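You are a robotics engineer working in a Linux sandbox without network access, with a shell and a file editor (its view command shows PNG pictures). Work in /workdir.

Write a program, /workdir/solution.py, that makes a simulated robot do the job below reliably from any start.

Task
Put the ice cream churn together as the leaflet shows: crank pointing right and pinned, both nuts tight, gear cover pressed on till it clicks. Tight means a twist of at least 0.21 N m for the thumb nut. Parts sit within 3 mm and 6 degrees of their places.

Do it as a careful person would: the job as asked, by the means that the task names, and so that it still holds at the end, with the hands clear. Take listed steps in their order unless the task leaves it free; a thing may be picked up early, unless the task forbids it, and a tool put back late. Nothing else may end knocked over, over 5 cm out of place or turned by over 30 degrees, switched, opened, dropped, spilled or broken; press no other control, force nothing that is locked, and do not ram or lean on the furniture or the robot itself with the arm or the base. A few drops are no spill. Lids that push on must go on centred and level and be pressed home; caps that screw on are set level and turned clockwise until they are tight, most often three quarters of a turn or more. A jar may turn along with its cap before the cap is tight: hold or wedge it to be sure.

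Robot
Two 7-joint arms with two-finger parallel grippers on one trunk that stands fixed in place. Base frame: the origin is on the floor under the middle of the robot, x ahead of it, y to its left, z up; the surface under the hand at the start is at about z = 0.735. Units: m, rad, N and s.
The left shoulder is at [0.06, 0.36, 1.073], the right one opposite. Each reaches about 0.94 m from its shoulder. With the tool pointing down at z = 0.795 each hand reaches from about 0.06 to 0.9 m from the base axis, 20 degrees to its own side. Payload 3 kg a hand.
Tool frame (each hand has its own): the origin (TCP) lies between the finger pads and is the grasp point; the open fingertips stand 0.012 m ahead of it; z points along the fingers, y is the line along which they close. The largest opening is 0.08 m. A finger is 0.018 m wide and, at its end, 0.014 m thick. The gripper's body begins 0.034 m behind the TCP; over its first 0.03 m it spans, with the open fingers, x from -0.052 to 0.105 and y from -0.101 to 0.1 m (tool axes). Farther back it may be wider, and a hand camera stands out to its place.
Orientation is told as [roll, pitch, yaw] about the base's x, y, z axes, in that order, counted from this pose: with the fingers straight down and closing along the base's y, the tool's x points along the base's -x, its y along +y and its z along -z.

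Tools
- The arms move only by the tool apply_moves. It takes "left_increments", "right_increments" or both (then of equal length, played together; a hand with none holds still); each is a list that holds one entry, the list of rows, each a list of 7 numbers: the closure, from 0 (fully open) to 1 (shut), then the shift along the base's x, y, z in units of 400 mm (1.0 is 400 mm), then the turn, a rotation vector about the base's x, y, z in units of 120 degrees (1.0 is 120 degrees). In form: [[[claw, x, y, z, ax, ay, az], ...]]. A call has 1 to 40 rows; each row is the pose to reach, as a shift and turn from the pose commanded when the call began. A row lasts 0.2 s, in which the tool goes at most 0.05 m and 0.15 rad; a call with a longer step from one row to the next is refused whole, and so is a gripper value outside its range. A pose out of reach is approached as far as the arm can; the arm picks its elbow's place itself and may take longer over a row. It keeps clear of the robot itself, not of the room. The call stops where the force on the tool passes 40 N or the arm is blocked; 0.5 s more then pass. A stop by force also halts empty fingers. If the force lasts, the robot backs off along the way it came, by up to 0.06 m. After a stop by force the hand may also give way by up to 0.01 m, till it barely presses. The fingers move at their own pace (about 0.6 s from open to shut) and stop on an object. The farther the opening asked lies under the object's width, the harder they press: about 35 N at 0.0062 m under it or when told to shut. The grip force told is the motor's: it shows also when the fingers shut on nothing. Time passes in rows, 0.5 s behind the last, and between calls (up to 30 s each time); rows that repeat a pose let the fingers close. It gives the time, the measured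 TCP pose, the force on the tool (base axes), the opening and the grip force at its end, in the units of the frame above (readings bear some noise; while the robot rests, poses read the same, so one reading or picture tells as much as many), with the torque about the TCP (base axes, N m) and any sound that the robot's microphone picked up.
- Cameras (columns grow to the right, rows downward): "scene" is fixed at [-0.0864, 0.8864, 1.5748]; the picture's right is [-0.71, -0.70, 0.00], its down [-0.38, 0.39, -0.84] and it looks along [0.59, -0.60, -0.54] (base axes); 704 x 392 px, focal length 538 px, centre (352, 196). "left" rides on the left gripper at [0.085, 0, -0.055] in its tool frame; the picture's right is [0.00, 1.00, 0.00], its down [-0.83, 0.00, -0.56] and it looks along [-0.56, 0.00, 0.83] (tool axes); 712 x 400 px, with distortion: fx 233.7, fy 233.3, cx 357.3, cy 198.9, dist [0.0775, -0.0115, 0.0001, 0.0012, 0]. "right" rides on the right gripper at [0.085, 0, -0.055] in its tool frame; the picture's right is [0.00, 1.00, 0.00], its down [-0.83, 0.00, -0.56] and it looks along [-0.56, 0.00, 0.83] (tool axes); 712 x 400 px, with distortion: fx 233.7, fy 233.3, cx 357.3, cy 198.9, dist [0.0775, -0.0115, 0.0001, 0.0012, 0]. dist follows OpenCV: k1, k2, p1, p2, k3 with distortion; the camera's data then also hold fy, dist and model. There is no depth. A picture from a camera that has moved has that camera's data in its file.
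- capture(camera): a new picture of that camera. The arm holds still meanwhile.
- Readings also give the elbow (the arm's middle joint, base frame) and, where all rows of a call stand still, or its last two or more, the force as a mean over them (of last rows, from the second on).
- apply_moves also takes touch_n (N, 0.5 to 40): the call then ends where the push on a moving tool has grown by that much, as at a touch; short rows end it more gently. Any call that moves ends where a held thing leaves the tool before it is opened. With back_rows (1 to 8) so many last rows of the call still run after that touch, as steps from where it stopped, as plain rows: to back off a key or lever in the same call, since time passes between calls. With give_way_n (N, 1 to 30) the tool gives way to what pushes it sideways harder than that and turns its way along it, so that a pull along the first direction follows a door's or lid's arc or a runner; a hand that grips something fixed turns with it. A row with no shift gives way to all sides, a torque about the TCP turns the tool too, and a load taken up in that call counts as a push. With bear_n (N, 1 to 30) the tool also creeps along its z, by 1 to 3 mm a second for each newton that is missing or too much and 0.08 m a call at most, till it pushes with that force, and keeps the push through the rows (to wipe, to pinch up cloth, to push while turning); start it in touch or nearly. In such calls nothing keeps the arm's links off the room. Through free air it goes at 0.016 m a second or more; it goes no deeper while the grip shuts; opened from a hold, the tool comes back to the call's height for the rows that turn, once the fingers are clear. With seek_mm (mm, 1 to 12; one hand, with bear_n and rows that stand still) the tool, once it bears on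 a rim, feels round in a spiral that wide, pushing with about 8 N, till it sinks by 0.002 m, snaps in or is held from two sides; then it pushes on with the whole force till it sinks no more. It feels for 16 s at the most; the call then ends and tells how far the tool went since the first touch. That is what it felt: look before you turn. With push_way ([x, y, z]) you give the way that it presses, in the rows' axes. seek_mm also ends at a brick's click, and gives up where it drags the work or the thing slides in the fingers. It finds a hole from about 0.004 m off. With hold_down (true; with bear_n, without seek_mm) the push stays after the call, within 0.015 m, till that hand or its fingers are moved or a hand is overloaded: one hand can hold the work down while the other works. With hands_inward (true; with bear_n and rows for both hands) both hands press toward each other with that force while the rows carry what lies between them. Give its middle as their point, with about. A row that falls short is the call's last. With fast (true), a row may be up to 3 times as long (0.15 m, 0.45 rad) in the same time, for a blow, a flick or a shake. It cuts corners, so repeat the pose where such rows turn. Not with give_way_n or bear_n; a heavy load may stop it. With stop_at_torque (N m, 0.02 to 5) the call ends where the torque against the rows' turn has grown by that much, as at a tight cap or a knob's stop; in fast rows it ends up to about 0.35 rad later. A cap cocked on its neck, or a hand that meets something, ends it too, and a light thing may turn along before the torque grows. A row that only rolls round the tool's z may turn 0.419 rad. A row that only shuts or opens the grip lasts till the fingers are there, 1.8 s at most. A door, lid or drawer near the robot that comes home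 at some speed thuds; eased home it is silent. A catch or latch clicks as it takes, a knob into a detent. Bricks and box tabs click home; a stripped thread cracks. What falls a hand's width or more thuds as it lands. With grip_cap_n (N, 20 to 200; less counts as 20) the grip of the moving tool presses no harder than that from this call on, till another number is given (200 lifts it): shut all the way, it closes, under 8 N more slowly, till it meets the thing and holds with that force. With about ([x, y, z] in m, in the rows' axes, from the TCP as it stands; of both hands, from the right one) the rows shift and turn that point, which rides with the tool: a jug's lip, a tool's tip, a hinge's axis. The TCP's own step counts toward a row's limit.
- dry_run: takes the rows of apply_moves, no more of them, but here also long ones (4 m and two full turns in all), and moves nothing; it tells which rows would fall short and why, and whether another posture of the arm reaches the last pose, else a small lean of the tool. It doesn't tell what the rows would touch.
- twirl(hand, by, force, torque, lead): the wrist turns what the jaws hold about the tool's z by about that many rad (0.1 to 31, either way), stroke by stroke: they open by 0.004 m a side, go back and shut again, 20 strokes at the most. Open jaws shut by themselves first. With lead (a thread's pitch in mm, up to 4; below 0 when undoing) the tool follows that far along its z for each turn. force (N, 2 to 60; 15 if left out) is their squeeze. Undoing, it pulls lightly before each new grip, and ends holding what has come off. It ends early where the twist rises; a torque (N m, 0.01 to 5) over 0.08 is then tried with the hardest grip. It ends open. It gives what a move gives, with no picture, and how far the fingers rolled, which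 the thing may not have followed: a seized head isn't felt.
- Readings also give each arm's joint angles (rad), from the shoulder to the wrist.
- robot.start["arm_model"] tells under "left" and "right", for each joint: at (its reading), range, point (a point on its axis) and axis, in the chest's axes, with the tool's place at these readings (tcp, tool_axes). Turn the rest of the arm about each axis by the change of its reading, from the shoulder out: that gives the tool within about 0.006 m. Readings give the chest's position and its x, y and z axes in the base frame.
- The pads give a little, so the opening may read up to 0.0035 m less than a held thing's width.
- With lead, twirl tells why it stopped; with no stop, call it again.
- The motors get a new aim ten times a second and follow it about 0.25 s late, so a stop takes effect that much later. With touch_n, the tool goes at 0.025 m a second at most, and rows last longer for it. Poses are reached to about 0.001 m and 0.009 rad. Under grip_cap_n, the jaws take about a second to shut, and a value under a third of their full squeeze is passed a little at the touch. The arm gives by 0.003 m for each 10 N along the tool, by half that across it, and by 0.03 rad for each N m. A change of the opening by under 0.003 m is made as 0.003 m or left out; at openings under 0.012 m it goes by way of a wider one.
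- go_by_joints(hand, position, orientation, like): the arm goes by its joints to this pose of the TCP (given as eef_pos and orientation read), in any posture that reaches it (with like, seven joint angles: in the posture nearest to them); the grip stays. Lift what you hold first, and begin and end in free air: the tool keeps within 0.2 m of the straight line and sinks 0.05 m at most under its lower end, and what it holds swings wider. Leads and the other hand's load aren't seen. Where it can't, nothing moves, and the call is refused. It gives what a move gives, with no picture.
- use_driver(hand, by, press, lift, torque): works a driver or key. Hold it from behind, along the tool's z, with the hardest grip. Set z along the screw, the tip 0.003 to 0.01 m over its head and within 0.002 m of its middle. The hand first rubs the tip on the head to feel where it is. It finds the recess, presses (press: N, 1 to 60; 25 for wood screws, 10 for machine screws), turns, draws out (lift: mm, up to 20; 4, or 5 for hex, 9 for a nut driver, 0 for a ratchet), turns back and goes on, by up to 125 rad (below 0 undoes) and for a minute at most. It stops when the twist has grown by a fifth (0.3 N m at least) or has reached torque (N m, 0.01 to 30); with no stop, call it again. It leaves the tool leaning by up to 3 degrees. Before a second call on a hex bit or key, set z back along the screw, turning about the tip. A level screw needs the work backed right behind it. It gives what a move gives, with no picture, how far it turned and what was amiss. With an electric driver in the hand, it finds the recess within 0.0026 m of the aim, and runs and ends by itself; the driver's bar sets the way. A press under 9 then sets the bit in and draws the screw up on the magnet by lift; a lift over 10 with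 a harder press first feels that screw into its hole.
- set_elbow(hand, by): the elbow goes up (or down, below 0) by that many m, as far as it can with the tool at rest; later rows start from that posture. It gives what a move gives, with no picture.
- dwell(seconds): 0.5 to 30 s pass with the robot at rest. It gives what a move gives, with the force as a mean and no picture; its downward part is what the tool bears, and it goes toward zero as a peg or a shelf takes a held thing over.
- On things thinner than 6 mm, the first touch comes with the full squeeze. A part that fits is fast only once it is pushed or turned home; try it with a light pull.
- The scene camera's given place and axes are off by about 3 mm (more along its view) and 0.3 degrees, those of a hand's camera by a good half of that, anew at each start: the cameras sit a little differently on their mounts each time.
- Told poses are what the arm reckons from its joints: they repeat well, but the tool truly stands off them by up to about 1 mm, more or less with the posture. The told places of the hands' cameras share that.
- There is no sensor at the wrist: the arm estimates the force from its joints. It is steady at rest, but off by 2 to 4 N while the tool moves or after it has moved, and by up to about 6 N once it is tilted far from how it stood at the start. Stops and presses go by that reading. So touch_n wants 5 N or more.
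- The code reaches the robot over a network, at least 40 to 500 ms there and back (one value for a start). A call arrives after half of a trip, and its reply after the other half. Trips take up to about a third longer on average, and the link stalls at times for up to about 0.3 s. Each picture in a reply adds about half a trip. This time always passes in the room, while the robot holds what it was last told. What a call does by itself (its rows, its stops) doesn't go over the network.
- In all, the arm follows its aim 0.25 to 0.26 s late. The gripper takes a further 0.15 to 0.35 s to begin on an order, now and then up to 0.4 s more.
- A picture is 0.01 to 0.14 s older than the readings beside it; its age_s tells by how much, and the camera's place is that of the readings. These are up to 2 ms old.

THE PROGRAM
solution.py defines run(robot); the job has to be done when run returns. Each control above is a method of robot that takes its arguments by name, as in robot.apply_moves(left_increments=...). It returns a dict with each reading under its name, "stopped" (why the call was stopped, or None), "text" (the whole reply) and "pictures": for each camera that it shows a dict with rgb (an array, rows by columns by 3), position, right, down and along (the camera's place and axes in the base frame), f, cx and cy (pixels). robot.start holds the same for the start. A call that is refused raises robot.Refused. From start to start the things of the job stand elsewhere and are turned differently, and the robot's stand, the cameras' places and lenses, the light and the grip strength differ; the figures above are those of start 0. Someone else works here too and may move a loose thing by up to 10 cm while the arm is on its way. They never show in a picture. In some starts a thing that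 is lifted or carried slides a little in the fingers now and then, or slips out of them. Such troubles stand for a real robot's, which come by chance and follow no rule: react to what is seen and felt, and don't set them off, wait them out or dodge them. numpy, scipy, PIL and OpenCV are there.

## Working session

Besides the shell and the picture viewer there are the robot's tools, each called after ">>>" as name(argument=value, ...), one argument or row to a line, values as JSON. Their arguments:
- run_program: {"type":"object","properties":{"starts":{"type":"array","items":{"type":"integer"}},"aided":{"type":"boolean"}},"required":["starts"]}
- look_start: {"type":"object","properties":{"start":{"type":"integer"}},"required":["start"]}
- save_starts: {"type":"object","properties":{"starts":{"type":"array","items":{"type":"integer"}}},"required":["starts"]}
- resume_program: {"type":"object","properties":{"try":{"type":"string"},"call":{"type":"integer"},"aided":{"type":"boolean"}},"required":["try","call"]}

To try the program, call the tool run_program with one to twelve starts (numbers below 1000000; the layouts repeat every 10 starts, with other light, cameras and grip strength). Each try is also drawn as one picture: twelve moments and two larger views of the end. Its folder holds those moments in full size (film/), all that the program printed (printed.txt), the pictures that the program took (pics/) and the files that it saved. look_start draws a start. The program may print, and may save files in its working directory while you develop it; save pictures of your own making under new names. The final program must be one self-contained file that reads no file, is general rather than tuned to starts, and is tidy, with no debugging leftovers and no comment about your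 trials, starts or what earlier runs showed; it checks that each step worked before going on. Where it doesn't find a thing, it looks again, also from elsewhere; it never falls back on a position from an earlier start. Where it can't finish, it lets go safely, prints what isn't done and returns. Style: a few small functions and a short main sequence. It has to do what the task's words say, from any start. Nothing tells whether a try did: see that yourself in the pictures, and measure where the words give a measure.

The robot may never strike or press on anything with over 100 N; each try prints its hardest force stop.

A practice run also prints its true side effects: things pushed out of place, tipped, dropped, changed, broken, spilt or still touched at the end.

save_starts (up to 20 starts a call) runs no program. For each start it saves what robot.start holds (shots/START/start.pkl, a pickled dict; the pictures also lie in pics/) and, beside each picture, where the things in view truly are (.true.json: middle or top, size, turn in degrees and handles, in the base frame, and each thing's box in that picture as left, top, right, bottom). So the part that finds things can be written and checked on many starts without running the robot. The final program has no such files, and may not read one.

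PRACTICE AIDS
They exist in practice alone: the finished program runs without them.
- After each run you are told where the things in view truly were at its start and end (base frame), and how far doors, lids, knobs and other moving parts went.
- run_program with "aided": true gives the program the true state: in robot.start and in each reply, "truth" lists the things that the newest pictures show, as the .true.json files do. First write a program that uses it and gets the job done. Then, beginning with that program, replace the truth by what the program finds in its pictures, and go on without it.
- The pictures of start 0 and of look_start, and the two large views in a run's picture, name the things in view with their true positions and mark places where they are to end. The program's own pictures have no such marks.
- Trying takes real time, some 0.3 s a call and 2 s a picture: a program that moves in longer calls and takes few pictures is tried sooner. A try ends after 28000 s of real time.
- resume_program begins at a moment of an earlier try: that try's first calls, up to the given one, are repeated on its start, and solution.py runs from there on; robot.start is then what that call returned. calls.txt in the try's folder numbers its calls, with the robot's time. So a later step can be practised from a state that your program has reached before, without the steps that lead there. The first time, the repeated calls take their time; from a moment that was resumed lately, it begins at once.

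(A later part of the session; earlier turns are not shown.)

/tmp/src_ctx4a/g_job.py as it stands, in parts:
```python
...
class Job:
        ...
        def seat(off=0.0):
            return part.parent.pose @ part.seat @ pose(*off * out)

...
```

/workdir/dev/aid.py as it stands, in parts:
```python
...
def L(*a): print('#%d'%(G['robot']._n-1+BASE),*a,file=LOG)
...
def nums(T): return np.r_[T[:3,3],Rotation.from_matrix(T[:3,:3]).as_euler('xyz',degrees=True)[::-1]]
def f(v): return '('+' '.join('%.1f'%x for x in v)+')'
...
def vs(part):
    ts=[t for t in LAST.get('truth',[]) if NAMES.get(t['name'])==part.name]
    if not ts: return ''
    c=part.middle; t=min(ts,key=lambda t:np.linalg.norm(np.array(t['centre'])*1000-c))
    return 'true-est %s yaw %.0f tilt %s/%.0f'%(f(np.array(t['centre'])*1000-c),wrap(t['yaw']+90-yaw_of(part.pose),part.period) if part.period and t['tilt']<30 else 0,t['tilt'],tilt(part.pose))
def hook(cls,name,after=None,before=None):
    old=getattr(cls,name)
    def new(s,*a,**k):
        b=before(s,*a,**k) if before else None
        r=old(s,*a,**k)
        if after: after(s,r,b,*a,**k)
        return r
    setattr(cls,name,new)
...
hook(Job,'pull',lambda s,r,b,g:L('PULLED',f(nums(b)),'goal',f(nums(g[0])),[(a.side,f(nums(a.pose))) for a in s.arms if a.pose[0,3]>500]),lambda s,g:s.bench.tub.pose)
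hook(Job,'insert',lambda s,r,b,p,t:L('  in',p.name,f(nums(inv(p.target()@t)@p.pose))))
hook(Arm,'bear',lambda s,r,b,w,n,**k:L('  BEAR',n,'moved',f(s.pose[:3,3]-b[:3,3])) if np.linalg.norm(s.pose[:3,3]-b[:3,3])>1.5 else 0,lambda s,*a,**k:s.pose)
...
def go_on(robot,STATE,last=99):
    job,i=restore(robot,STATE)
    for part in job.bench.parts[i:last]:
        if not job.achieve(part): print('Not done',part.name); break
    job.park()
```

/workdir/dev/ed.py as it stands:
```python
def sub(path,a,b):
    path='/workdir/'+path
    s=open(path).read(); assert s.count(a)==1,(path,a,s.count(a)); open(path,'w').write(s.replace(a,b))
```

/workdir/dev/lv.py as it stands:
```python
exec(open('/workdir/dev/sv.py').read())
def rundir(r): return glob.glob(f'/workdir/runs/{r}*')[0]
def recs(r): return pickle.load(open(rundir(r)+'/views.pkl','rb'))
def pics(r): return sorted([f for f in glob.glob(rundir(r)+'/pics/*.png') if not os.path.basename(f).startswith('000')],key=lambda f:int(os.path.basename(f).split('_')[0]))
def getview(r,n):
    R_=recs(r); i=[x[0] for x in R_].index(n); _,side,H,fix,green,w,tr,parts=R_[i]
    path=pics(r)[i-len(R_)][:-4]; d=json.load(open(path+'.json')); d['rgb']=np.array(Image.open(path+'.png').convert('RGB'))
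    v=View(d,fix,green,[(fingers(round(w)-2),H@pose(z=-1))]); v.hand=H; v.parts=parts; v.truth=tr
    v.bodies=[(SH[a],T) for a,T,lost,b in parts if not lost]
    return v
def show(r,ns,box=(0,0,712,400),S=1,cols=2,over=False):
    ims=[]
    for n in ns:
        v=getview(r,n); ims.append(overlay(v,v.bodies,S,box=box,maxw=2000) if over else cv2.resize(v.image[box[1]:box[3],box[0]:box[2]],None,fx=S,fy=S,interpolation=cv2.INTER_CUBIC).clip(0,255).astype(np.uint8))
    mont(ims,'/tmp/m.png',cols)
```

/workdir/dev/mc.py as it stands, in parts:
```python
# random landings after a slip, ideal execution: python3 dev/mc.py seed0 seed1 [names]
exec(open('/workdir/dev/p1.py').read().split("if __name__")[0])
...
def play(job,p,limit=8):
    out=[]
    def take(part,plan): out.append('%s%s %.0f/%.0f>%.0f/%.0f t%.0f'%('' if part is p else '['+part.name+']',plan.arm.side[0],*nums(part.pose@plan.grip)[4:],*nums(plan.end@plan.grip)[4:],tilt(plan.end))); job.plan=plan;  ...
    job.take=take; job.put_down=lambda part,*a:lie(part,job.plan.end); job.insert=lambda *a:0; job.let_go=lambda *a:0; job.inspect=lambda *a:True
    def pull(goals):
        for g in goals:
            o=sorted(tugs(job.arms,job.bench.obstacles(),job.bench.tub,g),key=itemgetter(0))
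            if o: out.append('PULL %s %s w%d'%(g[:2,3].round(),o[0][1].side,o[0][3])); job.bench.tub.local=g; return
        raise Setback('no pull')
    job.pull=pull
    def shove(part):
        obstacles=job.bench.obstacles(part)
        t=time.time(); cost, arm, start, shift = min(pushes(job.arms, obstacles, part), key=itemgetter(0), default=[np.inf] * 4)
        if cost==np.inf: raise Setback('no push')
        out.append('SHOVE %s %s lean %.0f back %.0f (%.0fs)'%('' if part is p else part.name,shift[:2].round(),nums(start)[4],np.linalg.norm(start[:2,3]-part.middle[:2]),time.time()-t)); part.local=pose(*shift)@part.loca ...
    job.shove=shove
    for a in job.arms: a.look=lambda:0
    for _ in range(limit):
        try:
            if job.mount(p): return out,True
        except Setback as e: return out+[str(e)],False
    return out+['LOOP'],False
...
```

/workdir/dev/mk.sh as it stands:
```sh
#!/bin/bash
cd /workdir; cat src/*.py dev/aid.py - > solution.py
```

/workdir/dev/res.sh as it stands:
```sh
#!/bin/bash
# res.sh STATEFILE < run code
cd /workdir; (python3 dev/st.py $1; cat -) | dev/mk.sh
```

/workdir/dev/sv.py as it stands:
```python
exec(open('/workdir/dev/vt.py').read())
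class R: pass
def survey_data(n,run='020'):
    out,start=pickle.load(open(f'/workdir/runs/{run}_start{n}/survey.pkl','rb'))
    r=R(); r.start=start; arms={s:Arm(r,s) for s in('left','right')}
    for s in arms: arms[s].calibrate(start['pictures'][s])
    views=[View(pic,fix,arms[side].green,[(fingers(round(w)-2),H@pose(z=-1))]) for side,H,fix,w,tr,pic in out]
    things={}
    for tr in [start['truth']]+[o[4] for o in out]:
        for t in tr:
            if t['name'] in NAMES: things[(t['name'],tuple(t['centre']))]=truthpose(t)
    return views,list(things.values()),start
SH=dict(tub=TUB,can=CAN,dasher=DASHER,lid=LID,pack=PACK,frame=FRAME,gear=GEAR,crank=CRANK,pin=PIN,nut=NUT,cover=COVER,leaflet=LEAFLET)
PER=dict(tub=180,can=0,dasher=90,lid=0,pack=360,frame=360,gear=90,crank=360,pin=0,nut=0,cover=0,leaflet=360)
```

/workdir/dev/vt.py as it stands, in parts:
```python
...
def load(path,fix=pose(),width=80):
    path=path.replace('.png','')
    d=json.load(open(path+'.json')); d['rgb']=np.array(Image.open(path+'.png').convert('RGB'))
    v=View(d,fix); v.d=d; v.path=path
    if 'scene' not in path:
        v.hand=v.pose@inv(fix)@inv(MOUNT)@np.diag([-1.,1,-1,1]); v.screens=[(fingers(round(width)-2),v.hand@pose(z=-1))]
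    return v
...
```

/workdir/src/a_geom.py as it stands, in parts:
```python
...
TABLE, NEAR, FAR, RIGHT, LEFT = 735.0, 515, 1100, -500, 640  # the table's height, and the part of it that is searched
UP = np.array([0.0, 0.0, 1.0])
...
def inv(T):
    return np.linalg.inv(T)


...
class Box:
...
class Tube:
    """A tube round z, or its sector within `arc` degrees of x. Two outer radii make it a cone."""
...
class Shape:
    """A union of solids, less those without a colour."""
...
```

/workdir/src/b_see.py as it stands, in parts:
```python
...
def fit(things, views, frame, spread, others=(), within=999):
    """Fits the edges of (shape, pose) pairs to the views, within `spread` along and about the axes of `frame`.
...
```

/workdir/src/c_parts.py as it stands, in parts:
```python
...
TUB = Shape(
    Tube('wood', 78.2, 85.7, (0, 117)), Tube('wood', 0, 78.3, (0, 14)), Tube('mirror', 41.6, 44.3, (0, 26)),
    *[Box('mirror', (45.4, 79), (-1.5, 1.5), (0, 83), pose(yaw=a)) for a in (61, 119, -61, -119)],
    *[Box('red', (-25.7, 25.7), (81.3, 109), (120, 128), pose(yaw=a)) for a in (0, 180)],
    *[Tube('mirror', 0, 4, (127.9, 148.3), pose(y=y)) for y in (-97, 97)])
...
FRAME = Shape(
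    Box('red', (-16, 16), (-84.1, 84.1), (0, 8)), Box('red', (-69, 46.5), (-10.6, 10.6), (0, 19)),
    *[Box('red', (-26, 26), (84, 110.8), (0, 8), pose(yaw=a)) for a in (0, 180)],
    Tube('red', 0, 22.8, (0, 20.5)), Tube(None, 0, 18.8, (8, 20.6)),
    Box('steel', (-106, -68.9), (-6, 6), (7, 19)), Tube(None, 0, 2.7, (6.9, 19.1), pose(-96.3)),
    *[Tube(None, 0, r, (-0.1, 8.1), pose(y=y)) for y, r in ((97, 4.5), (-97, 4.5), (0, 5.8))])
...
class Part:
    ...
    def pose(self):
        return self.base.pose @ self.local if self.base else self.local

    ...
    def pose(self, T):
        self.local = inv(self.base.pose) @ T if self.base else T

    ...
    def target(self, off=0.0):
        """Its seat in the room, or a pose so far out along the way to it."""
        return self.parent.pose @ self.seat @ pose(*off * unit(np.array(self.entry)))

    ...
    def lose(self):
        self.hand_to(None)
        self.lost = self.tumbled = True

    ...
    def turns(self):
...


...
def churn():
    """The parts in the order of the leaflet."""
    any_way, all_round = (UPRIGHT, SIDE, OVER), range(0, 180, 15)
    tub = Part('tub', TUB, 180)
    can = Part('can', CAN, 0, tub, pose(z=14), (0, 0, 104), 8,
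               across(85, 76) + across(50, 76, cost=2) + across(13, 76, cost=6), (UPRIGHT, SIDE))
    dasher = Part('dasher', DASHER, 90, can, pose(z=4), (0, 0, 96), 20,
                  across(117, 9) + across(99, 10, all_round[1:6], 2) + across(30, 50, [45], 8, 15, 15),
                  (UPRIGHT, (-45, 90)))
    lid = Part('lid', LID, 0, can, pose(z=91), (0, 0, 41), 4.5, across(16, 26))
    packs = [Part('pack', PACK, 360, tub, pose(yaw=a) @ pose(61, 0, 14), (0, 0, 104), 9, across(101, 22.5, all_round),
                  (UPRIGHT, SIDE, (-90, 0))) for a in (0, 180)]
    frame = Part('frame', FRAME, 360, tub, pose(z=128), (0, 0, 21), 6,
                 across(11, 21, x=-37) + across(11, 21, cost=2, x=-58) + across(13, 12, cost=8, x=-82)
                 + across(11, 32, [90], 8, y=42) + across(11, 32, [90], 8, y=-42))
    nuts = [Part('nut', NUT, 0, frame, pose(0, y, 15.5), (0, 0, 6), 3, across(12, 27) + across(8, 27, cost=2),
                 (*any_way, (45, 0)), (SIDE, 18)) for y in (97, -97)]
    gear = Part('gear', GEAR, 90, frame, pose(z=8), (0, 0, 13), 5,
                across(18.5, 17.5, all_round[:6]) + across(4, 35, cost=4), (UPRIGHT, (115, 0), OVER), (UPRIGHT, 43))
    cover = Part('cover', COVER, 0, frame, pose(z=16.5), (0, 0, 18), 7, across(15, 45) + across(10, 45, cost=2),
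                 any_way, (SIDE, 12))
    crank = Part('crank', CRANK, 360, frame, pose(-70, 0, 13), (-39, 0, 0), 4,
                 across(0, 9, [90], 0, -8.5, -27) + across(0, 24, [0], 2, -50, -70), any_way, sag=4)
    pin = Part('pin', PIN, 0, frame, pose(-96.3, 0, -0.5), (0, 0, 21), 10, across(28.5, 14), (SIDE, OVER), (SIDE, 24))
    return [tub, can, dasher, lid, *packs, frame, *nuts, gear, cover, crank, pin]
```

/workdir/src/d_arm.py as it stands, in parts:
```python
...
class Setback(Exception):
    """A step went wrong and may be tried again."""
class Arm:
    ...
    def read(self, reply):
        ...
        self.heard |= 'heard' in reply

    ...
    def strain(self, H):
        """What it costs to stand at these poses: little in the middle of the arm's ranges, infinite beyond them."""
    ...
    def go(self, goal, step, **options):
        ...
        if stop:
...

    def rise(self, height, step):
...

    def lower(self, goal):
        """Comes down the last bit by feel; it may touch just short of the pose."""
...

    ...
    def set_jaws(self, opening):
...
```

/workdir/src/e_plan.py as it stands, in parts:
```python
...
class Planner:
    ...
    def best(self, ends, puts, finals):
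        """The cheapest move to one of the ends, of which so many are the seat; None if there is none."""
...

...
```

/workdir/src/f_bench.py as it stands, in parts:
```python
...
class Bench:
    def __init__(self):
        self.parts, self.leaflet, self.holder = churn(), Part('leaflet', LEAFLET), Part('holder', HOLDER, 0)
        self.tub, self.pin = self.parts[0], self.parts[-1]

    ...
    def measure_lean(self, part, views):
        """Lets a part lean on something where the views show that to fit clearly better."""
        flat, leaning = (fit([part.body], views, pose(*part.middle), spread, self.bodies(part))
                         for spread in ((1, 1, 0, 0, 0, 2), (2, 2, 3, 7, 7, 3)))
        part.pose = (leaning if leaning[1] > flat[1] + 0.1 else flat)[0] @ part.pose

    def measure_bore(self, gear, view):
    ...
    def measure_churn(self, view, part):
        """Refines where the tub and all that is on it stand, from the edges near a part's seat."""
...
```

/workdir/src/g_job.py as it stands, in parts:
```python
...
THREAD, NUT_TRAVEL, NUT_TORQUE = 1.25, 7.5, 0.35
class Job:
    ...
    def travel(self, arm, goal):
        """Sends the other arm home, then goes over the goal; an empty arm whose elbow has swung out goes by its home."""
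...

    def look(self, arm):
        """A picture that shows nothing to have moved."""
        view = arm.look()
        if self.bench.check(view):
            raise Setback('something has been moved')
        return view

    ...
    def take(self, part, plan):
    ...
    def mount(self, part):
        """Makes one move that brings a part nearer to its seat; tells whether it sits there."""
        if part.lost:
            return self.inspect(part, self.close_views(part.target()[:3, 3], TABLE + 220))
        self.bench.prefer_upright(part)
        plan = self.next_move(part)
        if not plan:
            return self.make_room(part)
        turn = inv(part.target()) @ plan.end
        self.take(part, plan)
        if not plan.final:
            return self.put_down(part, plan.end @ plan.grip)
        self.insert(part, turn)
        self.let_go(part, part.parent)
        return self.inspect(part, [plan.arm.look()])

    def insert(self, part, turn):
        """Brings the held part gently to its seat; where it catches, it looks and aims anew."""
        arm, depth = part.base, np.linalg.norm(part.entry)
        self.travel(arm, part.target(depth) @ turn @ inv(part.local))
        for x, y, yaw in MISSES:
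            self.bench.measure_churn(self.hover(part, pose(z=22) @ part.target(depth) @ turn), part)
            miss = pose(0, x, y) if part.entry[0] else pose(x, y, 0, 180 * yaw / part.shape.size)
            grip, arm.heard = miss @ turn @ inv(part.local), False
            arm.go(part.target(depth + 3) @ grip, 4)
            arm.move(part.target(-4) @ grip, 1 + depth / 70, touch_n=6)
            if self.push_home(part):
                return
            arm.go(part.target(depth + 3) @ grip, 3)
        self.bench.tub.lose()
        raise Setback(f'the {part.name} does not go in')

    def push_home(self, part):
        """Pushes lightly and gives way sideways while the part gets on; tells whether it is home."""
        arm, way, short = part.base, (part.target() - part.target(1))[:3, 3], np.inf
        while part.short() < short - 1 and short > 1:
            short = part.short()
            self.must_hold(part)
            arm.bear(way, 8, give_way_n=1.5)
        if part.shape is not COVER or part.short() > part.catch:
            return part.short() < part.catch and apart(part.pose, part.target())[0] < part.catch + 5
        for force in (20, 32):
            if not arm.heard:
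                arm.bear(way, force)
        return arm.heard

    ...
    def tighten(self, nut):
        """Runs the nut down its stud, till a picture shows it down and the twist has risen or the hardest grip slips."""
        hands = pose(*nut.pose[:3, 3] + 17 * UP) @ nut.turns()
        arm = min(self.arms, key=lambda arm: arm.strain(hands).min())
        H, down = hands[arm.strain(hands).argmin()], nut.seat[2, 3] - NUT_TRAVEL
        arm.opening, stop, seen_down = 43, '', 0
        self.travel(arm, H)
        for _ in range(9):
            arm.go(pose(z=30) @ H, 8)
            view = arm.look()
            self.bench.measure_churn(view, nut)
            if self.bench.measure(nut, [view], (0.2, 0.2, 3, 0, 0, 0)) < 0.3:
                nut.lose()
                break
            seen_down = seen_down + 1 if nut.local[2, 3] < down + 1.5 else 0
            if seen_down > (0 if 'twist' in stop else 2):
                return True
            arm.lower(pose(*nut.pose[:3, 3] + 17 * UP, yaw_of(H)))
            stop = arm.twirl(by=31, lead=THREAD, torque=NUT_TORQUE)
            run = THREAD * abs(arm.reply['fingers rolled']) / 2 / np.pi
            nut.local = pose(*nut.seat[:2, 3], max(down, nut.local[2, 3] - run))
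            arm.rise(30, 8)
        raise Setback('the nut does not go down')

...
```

View /tmp/m.png

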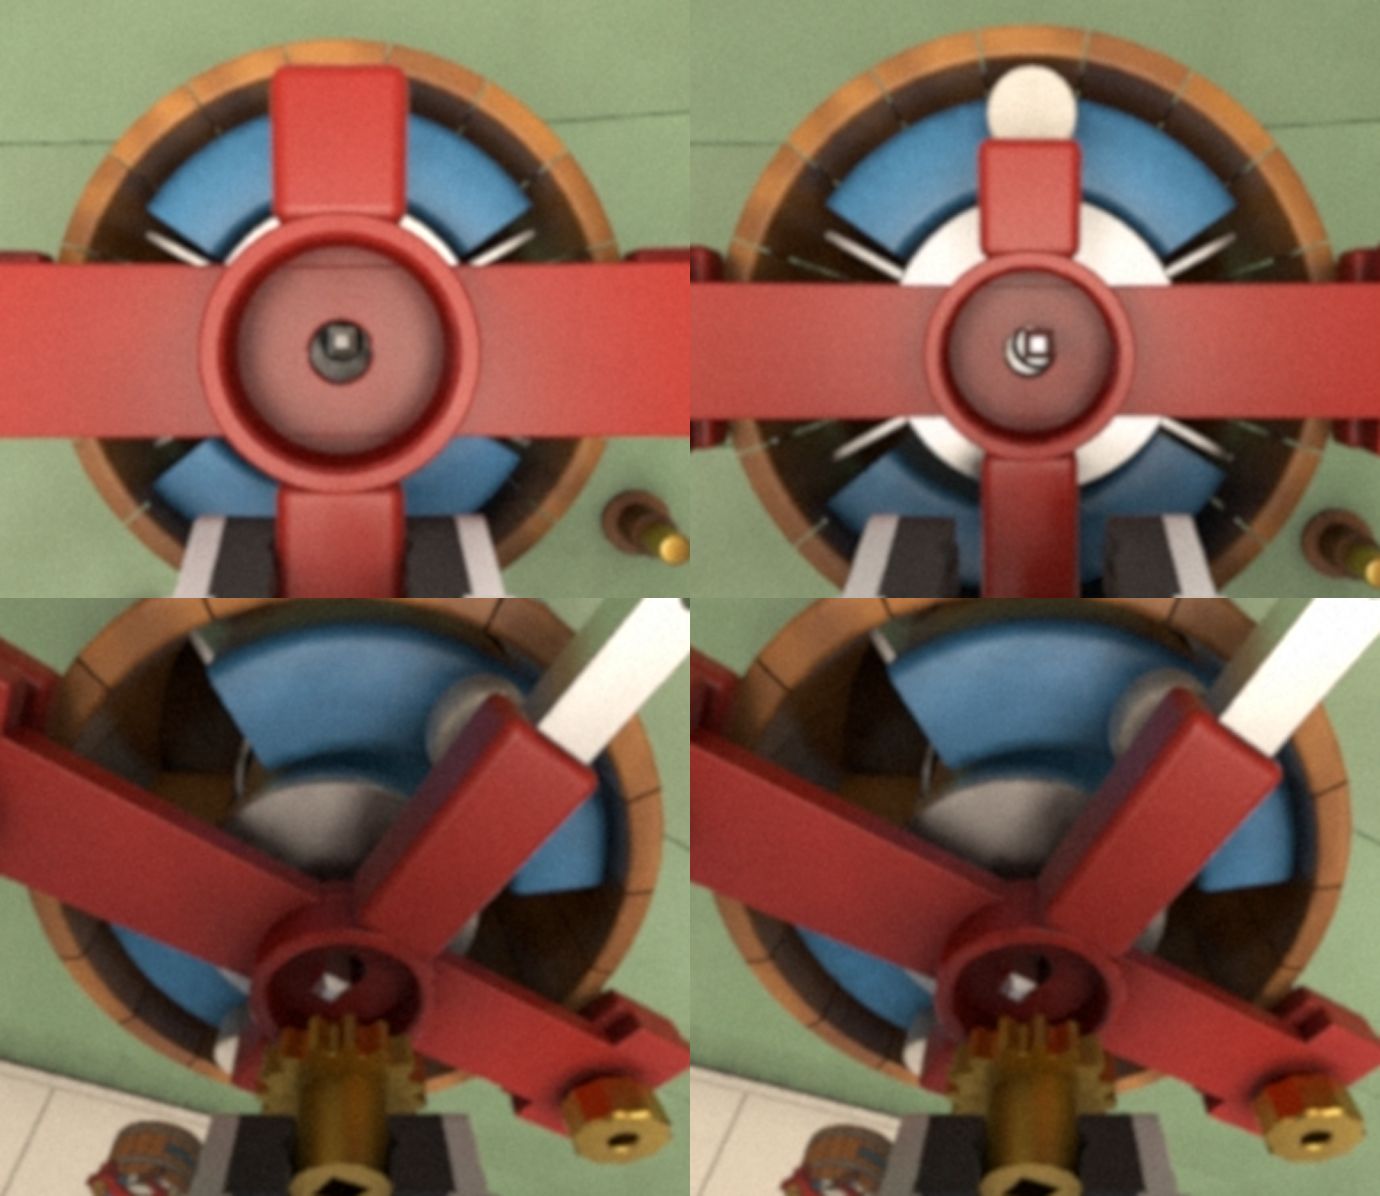

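```bash
cd /workdir; sed -n '/===== cover/,/===== crank/p' runs/041_start12/log.txt | cut -c1-170; grep -hE "^#[0-9]+   in " runs/0{38,39,40,41}*/log.txt | awk '{$1="";print}' | sort | cut -c1-70 | column -c 200; sed -n '1,/===== can/p' runs/041_start5/log.txt | cut -c1-170;  sed -n '/===== lid/,/===== pack/p' runs/041_start12/log.txt | cut -c1-170
```

```text
#328 ===== cover t=1099 cpu 107
#328 take cover right (640.5 -278.0 753.0 3.4 -6.0 0.0) -> (723.3 81.3 897.5 43.7 -6.0 0.0) cpu 109
#330   meas cover q0.79 d (1.4 -0.6 0.0 0.0) true-est (1.6 0.7 -0.3) yaw 0 tilt 0/0
#333   meas cover q0.62 d (-0.1 -0.1 0.0 0.0) true-est (1.6 0.6 -0.3) yaw 0 tilt 0/0
#337   took w45.1
#341   held cover q0.46 d (-0.1 0.0 -0.0 0.0 0.2 0.0) true-est (1.8 0.4 -0.1) yaw 0 tilt 0/0
#341   churn d (0.4 0.0 0.1) true-est (0.3 1.6 -0.2) yaw -0
#343     r (723.7 81.5 899.5 43.7 -6.2 -0.2) F (0.4 1.4 1.7) w45.1 TOUCH 
#346 RECOVER 32 is not a number from 1 to 30
#346 PUT DOWN cover (639.1 -278.6 753.0) tilt 6
#350     r (639.1 -279.1 753.6 3.8 -5.5 -0.1) F (0.2 -0.5 0.2) w45.1 TOUCH 
#365 find cover near (639.5 -278.8 747.3) yaw 91 tilt 0 true-est (1.5 -0.2 -0.3) yaw 0 tilt 0/0
#365   LEAN cover (-0.4 0.2 -1.1 0.0 1.2 2.1) true-est (1.2 -0.1 0.9) yaw 0 tilt 0/2
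#365 take cover right (639.7 -278.9 751.9 16.1 -3.6 -0.6) -> (723.6 81.3 897.5 28.8 -6.0 -0.0) cpu 116
#368   meas cover q0.77 d (-0.2 -0.6 0.0 0.0) true-est (0.7 0.1 0.9) yaw 0 tilt 0/2
#371   meas cover q0.70 d (0.1 0.3 -0.0 0.0) true-est (1.0 -0.0 0.9) yaw 0 tilt 0/2
#375   took w45.1
#379   held cover q0.54 d (-0.0 0.1 -0.5 0.0 0.2 0.0) true-est (0.6 -0.0 1.9) yaw 0 tilt 2/0
#379   churn d (-0.4 0.4 -0.1) true-est (0.6 1.3 -0.2) yaw 0
#381     r (723.1 81.5 898.4 29.1 -6.1 -0.3) F (-0.4 -0.5 1.6) w44.9 TOUCH 
#383     r (723.9 82.0 896.5 29.4 -4.7 -0.8) F (-4.8 -1.7 19.1) w45.1  {'heard': 'snap'}
#383   in cover (0.1 -1.1 -0.8 0.4 1.1 1.3)
#387   meas cover q0.53 d (-1.4 -0.8 0.0 0.0) true-est (1.9 0.6 0.2) yaw 0 tilt 0/0
#387 ===== crank t=1216 cpu 117
#0 ===== tub t=0 cpu 1
#10 take nut left (631.4 138.3 755.0 -13.1 -6.0 0.0) -> (599.3 200.4 755.0 -30.0 -6.0 0.0) cpu 36
#13   meas nut q0.69 d (0.0 -0.6 0.0 -0.0) true-est (1.3 0.8 -0.0) yaw 0 tilt 0/0
#16 CHECK lost ['nut']
#16 RECOVER something has been moved
#26 find nut wide (589.3 210.9 744.0) yaw 64 tilt 0 
#38 find nut near (589.5 211.5 744.0) yaw -92 tilt 0 true-est (0.5 -0.5 -0.0) yaw 0 tilt 0/0
#41   meas tub q0.66 d (-0.6 -0.3 0.0 0.1) true-est (1.5 -0.9 -0.2) yaw 0 tilt 0/0
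#44   meas tub q0.61 d (0.0 -0.0 0.0 -0.0) true-est (1.5 -0.9 -0.2) yaw 0 tilt 0/0
#50 PULLED (775.1 86.2 735.0 -2.1 0.0 0.0) goal (722.0 80.0 735.0 0.0 0.0 0.0) [('left', '(640.5 73.2 912.5 -84.9 -0.1 -0.1)')]
#59 find tub wide (725.7 89.2 809.2) yaw 4 tilt 0 true-est (0.3 -1.2 -0.2) yaw 0 tilt 0/0
#59 ===== can t=157 cpu 54
#104 ===== lid t=244 cpu 63
#104 take pack left (770.9 403.2 839.0 12.9 -6.0 -0.0) -> (834.9 549.9 839.0 15.0 -6.0 0.0) cpu 73
#107   meas pack q0.74 d (0.4 -0.3 0.0 -0.0) true-est (0.7 1.8 0.2) yaw 0 tilt 0/0
#110   meas pack q0.61 d (0.0 0.4 0.0 -0.2) true-est (0.6 1.4 0.2) yaw 0 tilt 0/0
#114   took w22.3
#114 PUT DOWN pack (834.9 549.9 839.0) tilt 6
#118     l (835.6 550.2 839.5 15.3 -6.0 0.1) F (0.1 -0.9 -3.1) w22.3 TOUCH 
#133 find pack near (825.4 549.5 789.8) yaw 1 tilt 0 true-est (-0.4 1.5 0.2) yaw 0 tilt 0/0
#133 take lid left (743.5 283.7 759.0 -99.1 0.0 0.0) -> (724.2 81.6 864.0 -30.0 0.0 0.0) cpu 78
#137   meas lid q0.79 d (-0.4 -1.6 0.0 0.0) true-est (-0.1 0.7 -0.0) yaw 0 tilt 0/0
#140   meas lid q0.67 d (0.2 -0.3 0.0 0.0) true-est (-0.2 0.4 -0.0) yaw 0 tilt 0/0
#144   took w24.8
#148   held lid q0.58 d (0.2 0.1 -0.6 -0.0 0.3 -0.0) true-est (1.0 0.4 0.4) yaw 0 tilt 0/0
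#148   churn d (0.1 0.4 -0.1) true-est (0.7 1.5 -0.2) yaw 0
#150     l (724.9 81.0 863.8 -30.1 -0.7 0.0) F (0.3 0.7 0.9) w24.8 TOUCH 
#151   in lid (-0.4 0.9 -0.7 0.1 0.3 0.2)
#155   meas lid q0.53 d (-0.0 0.0 0.0 0.0) true-est (1.1 0.8 -0.0) yaw 0 tilt 0/0
#155 ===== pack t=348 cpu 80bash: column: command not found
```

```bash
cd /workdir; cat > /tmp/e.py <<'EOF'
exec(open('/workdir/dev/ed.py').read())
sub('src/c_parts.py',"pose(z=128), (0, 0, 21), 6,","pose(z=128), (0, 0, 21), 0.9,")
sub('src/g_job.py',"for force in (20, 32):","for force in (20, 30, 30):")
sub('src/g_job.py',"""        turn = inv(part.target()) @ plan.end
        self.take(part, plan)
""","""        turn = inv(part.target()) @ plan.end
        if part.shape is FRAME and plan.final:
            self.centre_shaft(part)
        self.take(part, plan)
""")
sub('src/g_job.py',"""    def insert(self, part, turn):
""","""    def centre_shaft(self, frame):
        \"\"\"Pinches the dasher's shaft into the tub's middle, so that the frame won't come to rest on its shoulder.\"\"\"
        tub, dasher = self.bench.tub, self.bench.dasher
        for yaw in (0, 90):
            arm, H = self.easiest(tub.pose @ np.array([pose(z=142.5, yaw=a) for a in (yaw, yaw + 180)]))
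            arm.opening, grip = 22, inv(tub.pose) @ H
            self.travel(arm, H)
            arm.go(pose(z=35) @ H, 15)
            self.bench.measure_churn(arm.look(), frame)
            arm.lower(tub.pose @ grip)
            arm.set_jaws(0)
            pinched = arm.width > 3
            arm.set_jaws(22)
            arm.rise(30, 8)
            if not pinched:
                dasher.lose()
                raise Setback('the shaft is not there')
        dasher.pose = tub.pose @ pose(z=dasher.pose[2, 3] - TABLE)

    def insert(self, part, turn):
""")
sub('src/g_job.py',"""            pinched = arm.width > 3
            arm.set_jaws(22)
            arm.rise(30, 8)
            if not pinched:
                dasher.lose()
                raise Setback('the shaft is not there')
""","""            arm.set_jaws(22)
            arm.rise(30, 8)
""")
sub('src/g_job.py',"""        hands = pose(*nut.pose[:3, 3] + 17 * UP) @ nut.turns()
        arm = min(self.arms, key=lambda arm: arm.strain(hands).min())
        H, down = hands[arm.strain(hands).argmin()], nut.seat[2, 3] - NUT_TRAVEL
        arm.opening, stop, seen_down = 43, '', 0
""","""        arm, H = self.easiest(pose(*nut.pose[:3, 3] + 17 * UP) @ nut.turns())
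        arm.opening, down, stop, seen_down = 43, nut.seat[2, 3] - NUT_TRAVEL, '', 0
""")
sub('src/g_job.py',"""    def look(self, arm):
""","""    def easiest(self, hands):
        \"\"\"The arm, and the one of these poses, that go together best.\"\"\"
        return min(product(self.arms, hands), key=lambda pair: pair[0].strain(pair[1]))

    def look(self, arm):
""")
sub('src/f_bench.py',"self.tub, self.pin = self.parts[0], self.parts[-1]","self.tub, self.dasher, self.pin = self.parts[0], self.parts[2], self.parts[-1]")
sub('src/f_bench.py',"""        part.pose = (leaning if leaning[1] > flat[1] + 0.1 else flat)[0] @ part.pose
""","""        leans = leaning[1] > flat[1] + 0.1 and leaning[0][2, 2] < np.cos(np.radians(4))
        part.pose = (leaning if leans else flat)[0] @ part.pose
""")
s=open('dev/aid.py').read()
s=s.replace("hook(Job,'insert'","hook(Arm,'set_jaws',lambda s,r,b,o:L('   pinch w%.1f'%s.width,f(nums(s.pose)),'F',f(s.force),vs(G['job'].bench.dasher)) if o==0 and s.width<9 else 0)\nhook(Job,'insert'",1)
open('dev/aid.py','w').write(s)
s=open('dev/mc.py').read()
s=s.replace("job.take=take;","job.centre_shaft=lambda p:0; job.take=take;")
open('dev/mc.py','w').write(s)
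EOF
python3 /tmp/e.py; bash dev/res.sh runs/041_start3/state_170.pkl <<'EOF'
def run(robot): go_on(robot,STATE,7)
EOF
```

```text
(no output)
```

>>> resume_program(
  try="041_start3",
  call=170,
  aided=true,
)

```text
start 3: the program ran to its end; ended at 450 s after 50 calls; force stops 0; side effects: none; picture: runs/042_start3/film.png
truly, at the start (base frame, m): churn tub middle [0.811, 0.107, 0.809], turned -87.0 degrees; cream can middle [0.849, 0.307, 0.784], turned -103.0 degrees; churn dasher middle [0.838, 0.414, 0.799], turned -94.0 degrees; can lid middle [0.733, 0.304, 0.746], turned -111.0 degrees; freezer pack middle [0.752, 0.45, 0.79], turned -101.0 degrees; freezer pack middle [0.608, 0.426, 0.79], turned -87.0 degrees; gear frame middle [0.894, -0.142, 0.745], turned -85.0 degrees; drive gear middle [0.707, -0.264, 0.748], turned -77.0 degrees; churn crank middle [0.723, -0.138, 0.747], turned -108.0 degrees; crank pin middle [0.625, -0.065, 0.753], turned -90.0 degrees; thumb nut middle [0.574, 0.191, 0.744], turned -96.0 degrees; thumb nut middle [0.68, 0.179, 0.744], turned -118.0 degrees; gear cover middle [0.6, -0.22, 0.747], turned -59.0 degrees
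truly, at the end (base frame, m): churn tub middle [0.727, 0.081, 0.809], turned -92.0 degrees; cream can middle [0.728, 0.08, 0.798], turned -119.0 degrees; churn dasher middle [0.728, 0.08, 0.817], turned -92.0 degrees; can lid middle [0.727, 0.08, 0.851], turned -73.0 degrees; freezer pack middle [0.676, 0.084, 0.804], turned 92.0 degrees; freezer pack middle [0.778, 0.079, 0.804], turned -92.0 degrees; gear frame middle [0.696, 0.082, 0.873], turned -92.0 degrees; drive gear middle [0.707, -0.264, 0.748], turned -77.0 degrees; churn crank middle [0.723, -0.138, 0.747], turned -108.0 degrees; crank pin middle [0.625, -0.065, 0.753], turned -90.0 degrees; thumb nut middle [0.574, 0.191, 0.744], turned -96.0 degrees; thumb nut middle [0.676, 0.551, 0.744], turned -87.0 degrees; gear cover middle [0.6, -0.22, 0.747], turned -59.0 degrees
```

```bash
cd /workdir; cut -c1-190 runs/042_start3/log.txt; cat > /tmp/t.py <<'EOF'
import pickle,sys,numpy as np
np.set_printoptions(precision=1,suppress=True)
for v in pickle.load(open(sys.argv[1]+'/views.pkl','rb')):
    tr={t['name']:t for t in v[6] or []}
    if 'churn tub' in tr:
        c=np.array(tr['churn tub']['centre'])*1000
        print('  #%d'%v[0],c[:2],tr['churn tub']['yaw'],*['%s %s t%s'%(k.split()[-1],np.array(tr[k]['centre'])*1000-c,tr[k]['tilt']) for k in ('cream can','churn dasher','can lid','gear frame') if k in tr and np.linalg.norm(np.array(tr[k]['centre'])[:2]*1000-c[:2])<40])
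EOF
cp /tmp/t.py dev/off.py; python3 dev/off.py runs/042_start3
```

```text
#170 ===== frame t=351 cpu 5
#175   churn d (-0.6 0.1 -0.1) true-est (-0.2 0.4 -0.2) yaw 0
#177    pinch w6.5 (726.7 80.2 877.6 -2.2 -0.3 -0.1) F (-0.9 -0.8 5.3) true-est (1.8 -0.1 1.0) yaw 1 tilt 0/0
#183   churn d (0.2 0.0 0.1) true-est (-0.4 0.4 -0.2) yaw 0
#185    pinch w6.5 (727.4 81.6 877.7 -92.3 -0.4 -0.2) F (-0.1 -2.0 1.6) true-est (0.6 0.9 1.0) yaw 1 tilt 0/0
#187 take frame right (884.6 -142.4 753.0 -175.4 30.0 -0.0) -> (686.8 82.1 880.9 177.7 30.0 0.0) cpu 11
#192   meas frame q0.66 d (1.1 1.6 0.0 0.2) true-est (-2.8 -2.1 -0.3) yaw 0 tilt 0/0
#195   meas frame q0.59 d (-0.2 -0.6 0.0 0.1) true-est (-2.6 -1.5 -0.3) yaw 0 tilt 0/0
#199   took w22.0
#203   held frame q0.55 d (0.5 -0.3 -0.2 0.1 -0.1 -0.0) true-est (-2.4 -1.1 0.2) yaw 0 tilt 0/0
#203   churn d (0.5 1.6 -0.1) true-est (-0.9 -1.2 -0.2) yaw 0
#205     r (686.3 84.5 882.4 177.8 30.6 0.2) F (1.6 0.7 -2.8) w22.0 TOUCH 
#209   OFFSET (-1.0 -0.3 -2.9)
#209   held frame q0.56 d (0.0 -0.1 -0.1 0.1 0.0 0.0) true-est (-2.2 -1.1 0.8) yaw 0 tilt 1/1
#209   churn d (0.0 -0.1 0.0) true-est (-1.0 -1.1 -0.2) yaw 0
#212   in frame (0.0 -0.3 -0.4 0.3 -0.3 0.1)
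#216   meas frame q0.63 d (0.5 0.1 0.0 0.0) true-est (-2.5 -1.0 -0.3) yaw 0 tilt 0/0
  #175 [727.  81.] -92.0 can [  1.  -1. -11.] t0 dasher [ 2. -2.  8.] t0 lid [ 1. -1. 42.] t0
  #183 [727.  81.] -92.0 can [  1.  -1. -11.] t0 dasher [ 1. -1.  8.] t0 lid [ 1. -1. 42.] t0
  #192 [727.  81.] -92.0 can [  1.  -1. -11.] t0 dasher [ 1. -1.  8.] t0 lid [ 0. -1. 42.] t0
  #195 [727.  81.] -92.0 can [  1.  -1. -11.] t0 dasher [ 1. -1.  8.] t0 lid [ 0. -1. 42.] t0
  #203 [727.  81.] -92.0 can [  1.  -1. -11.] t0 dasher [ 1. -1.  8.] t0 lid [ 0. -1. 42.] t0 frame [-32.   0. 107.] t0
  #209 [727.  81.] -92.0 can [  1.  -1. -11.] t0 dasher [ 1. -1.  8.] t0 lid [ 0. -1. 42.] t0 frame [-32.   1. 105.] t1
  #216 [727.  81.] -92.0 can [  1.  -1. -11.] t0 dasher [ 1. -1.  8.] t0 lid [ 0. -1. 42.] t0 frame [-31.   1.  64.] t0
```

```bash
cd /workdir; export OMP_NUM_THREADS=1; cat > /tmp/t.py <<'EOF'
exec(open('/workdir/dev/lv.py').read())
np.set_printoptions(precision=2,suppress=True)
for r,ns in (('042_start3',[175,183,203,209]),('041_start3',[170,187]),('041_start1',[206,222]),('041_start5',[169,185]),('041_start12',[200,216])):
  for n in ns:
    v=getview(r,n); P={}
    for a,T,lost,b in v.parts: P.setdefault(a,[]).append((T,b))
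    Tt=P['tub'][0][0]; built=[(SH[a],T) for a,T,lost,b in v.parts if b=='Part']; rest=[(SH[a],T) for a,T,lost,b in v.parts if b!='Part' and a!='tub']
    c=Tt@pose(z=128); out=[]
    tr={t['name']:np.array(t['centre'])*1000 for t in v.truth}
    for things,others,w in (([(TUB,Tt)]+built,rest,300),([(TUB,Tt)],built+rest,300)):
        m,q=fit(things,[v],c,(2,2,0.6,0,0,1),others,w); out.append('%s q%.2f'%((m@c)[:2,3]-tr['churn tub'][:2],q))
    # studs only
    studs=Shape(*TUB.solids[-4:]); m,q=fit([(studs,Tt)],[v],c,(2,2,0.6,0,0,1),built+rest); out.append('ears %s q%.2f'%((m@c)[:2,3]-tr['churn tub'][:2],q))
    sh=Shape(Box('mirror',(-3.5,3.5),(-3.5,3.5),(129,144)),Tube('mirror',0,4.8,(127,129.1))); m,q=fit([(sh,Tt)],[v],c,(2,2,0,0,0,2),rest); out.append('shaft %s q%.2f true %s'%((m@c)[:2,3]-tr['churn tub'][:2],q,tr['churn dasher'][:2]-tr['churn tub'][:2] if 'churn dasher' in tr else ''))
    print(r,n,*out,sep=' | ')
show('042_start3',[175,183],over=True)
EOF
python3 /tmp/t.py
```

```text
042_start3 | 175 | [ 0.18 -0.41] q0.64 | [ 0.1  -0.45] q0.66 | ears [ 0.25 -0.37] q0.56 | shaft [-1.64 -2.03] q0.49 true [ 2. -2.]
042_start3 | 183 | [ 0.39 -0.4 ] q0.62 | [ 0.23 -0.45] q0.74 | ears [ 0.48 -0.51] q0.62 | shaft [ 1.32 -1.57] q0.57 true [ 1. -1.]
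042_start3 | 203 | [0.95 1.19] q0.66 | [0.91 1.17] q0.80 | ears [0.57 1.03] q0.75 | shaft [ 3.22 -1.91] q0.55 true [ 1. -1.]
042_start3 | 209 | [0.97 1.08] q0.67 | [0.97 1.06] q0.79 | ears [0.6  1.21] q0.78 | shaft [3.17 1.56] q0.50 true [ 1. -1.]
041_start3 | 170 | [ 0.01 -0.54] q0.55 | [-0.03 -0.56] q0.66 | ears [ 0.09 -0.46] q0.61 | shaft [ 1.09 -2.09] q0.78 true [ 2. -2.]
041_start3 | 187 | [0.86 0.99] q0.63 | [0.78 0.97] q0.81 | ears [-1.38  0.88] q0.50 | shaft [ 3.84 -1.26] q0.63 true [ 2. -2.]
041_start1 | 206 | [1.39 0.28] q0.53 | [ 1.35 -0.23] q0.63 | ears [1.41 0.51] q0.63 | shaft [ 2.13 -0.77] q0.77 true [2. 0.]
041_start1 | 222 | [1.3  0.97] q0.60 | [1.32 0.86] q0.62 | ears [1.22 0.96] q0.60 | shaft [ 1.81 -0.21] q0.00 true [2. 0.]
041_start5 | 169 | [0.25 0.15] q0.52 | [0.03 0.28] q0.63 | ears [0.15 0.27] q0.62 | shaft [ 0.1  -0.97] q0.75 true [ 0. -1.]
041_start5 | 185 | [-0.24  0.53] q0.63 | [-0.18  0.71] q0.66 | ears [-0.49  0.72] q0.67 | shaft [0.39 0.49] q0.00 true [ 0. -1.]
041_start12 | 200 | [ 0.48 -1.97] q0.51 | [ 0.78 -1.42] q0.65 | ears [ 0.76 -1.38] q0.83 | shaft [-0.53 -0.93] q0.68 true [-1.  0.]
041_start12 | 216 | [-0.86 -0.83] q0.61 | [-0.84 -0.6 ] q0.65 | ears [-0.86 -0.77] q0.63 | shaft [ 0.3  -1.71] q0.00 true [-1.  0.]
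```

View /tmp/m.png

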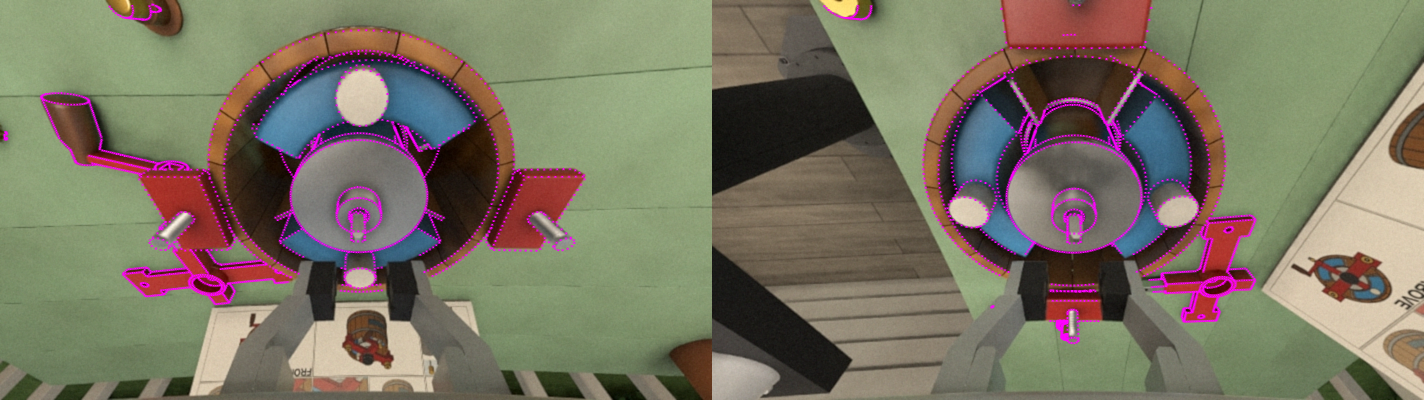

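```bash
cd /workdir; bash dev/mk.sh </dev/null; rm -rf /tmp/src_ctx7b; cp -r src /tmp/src_ctx7b
```

```text
(no output)
```

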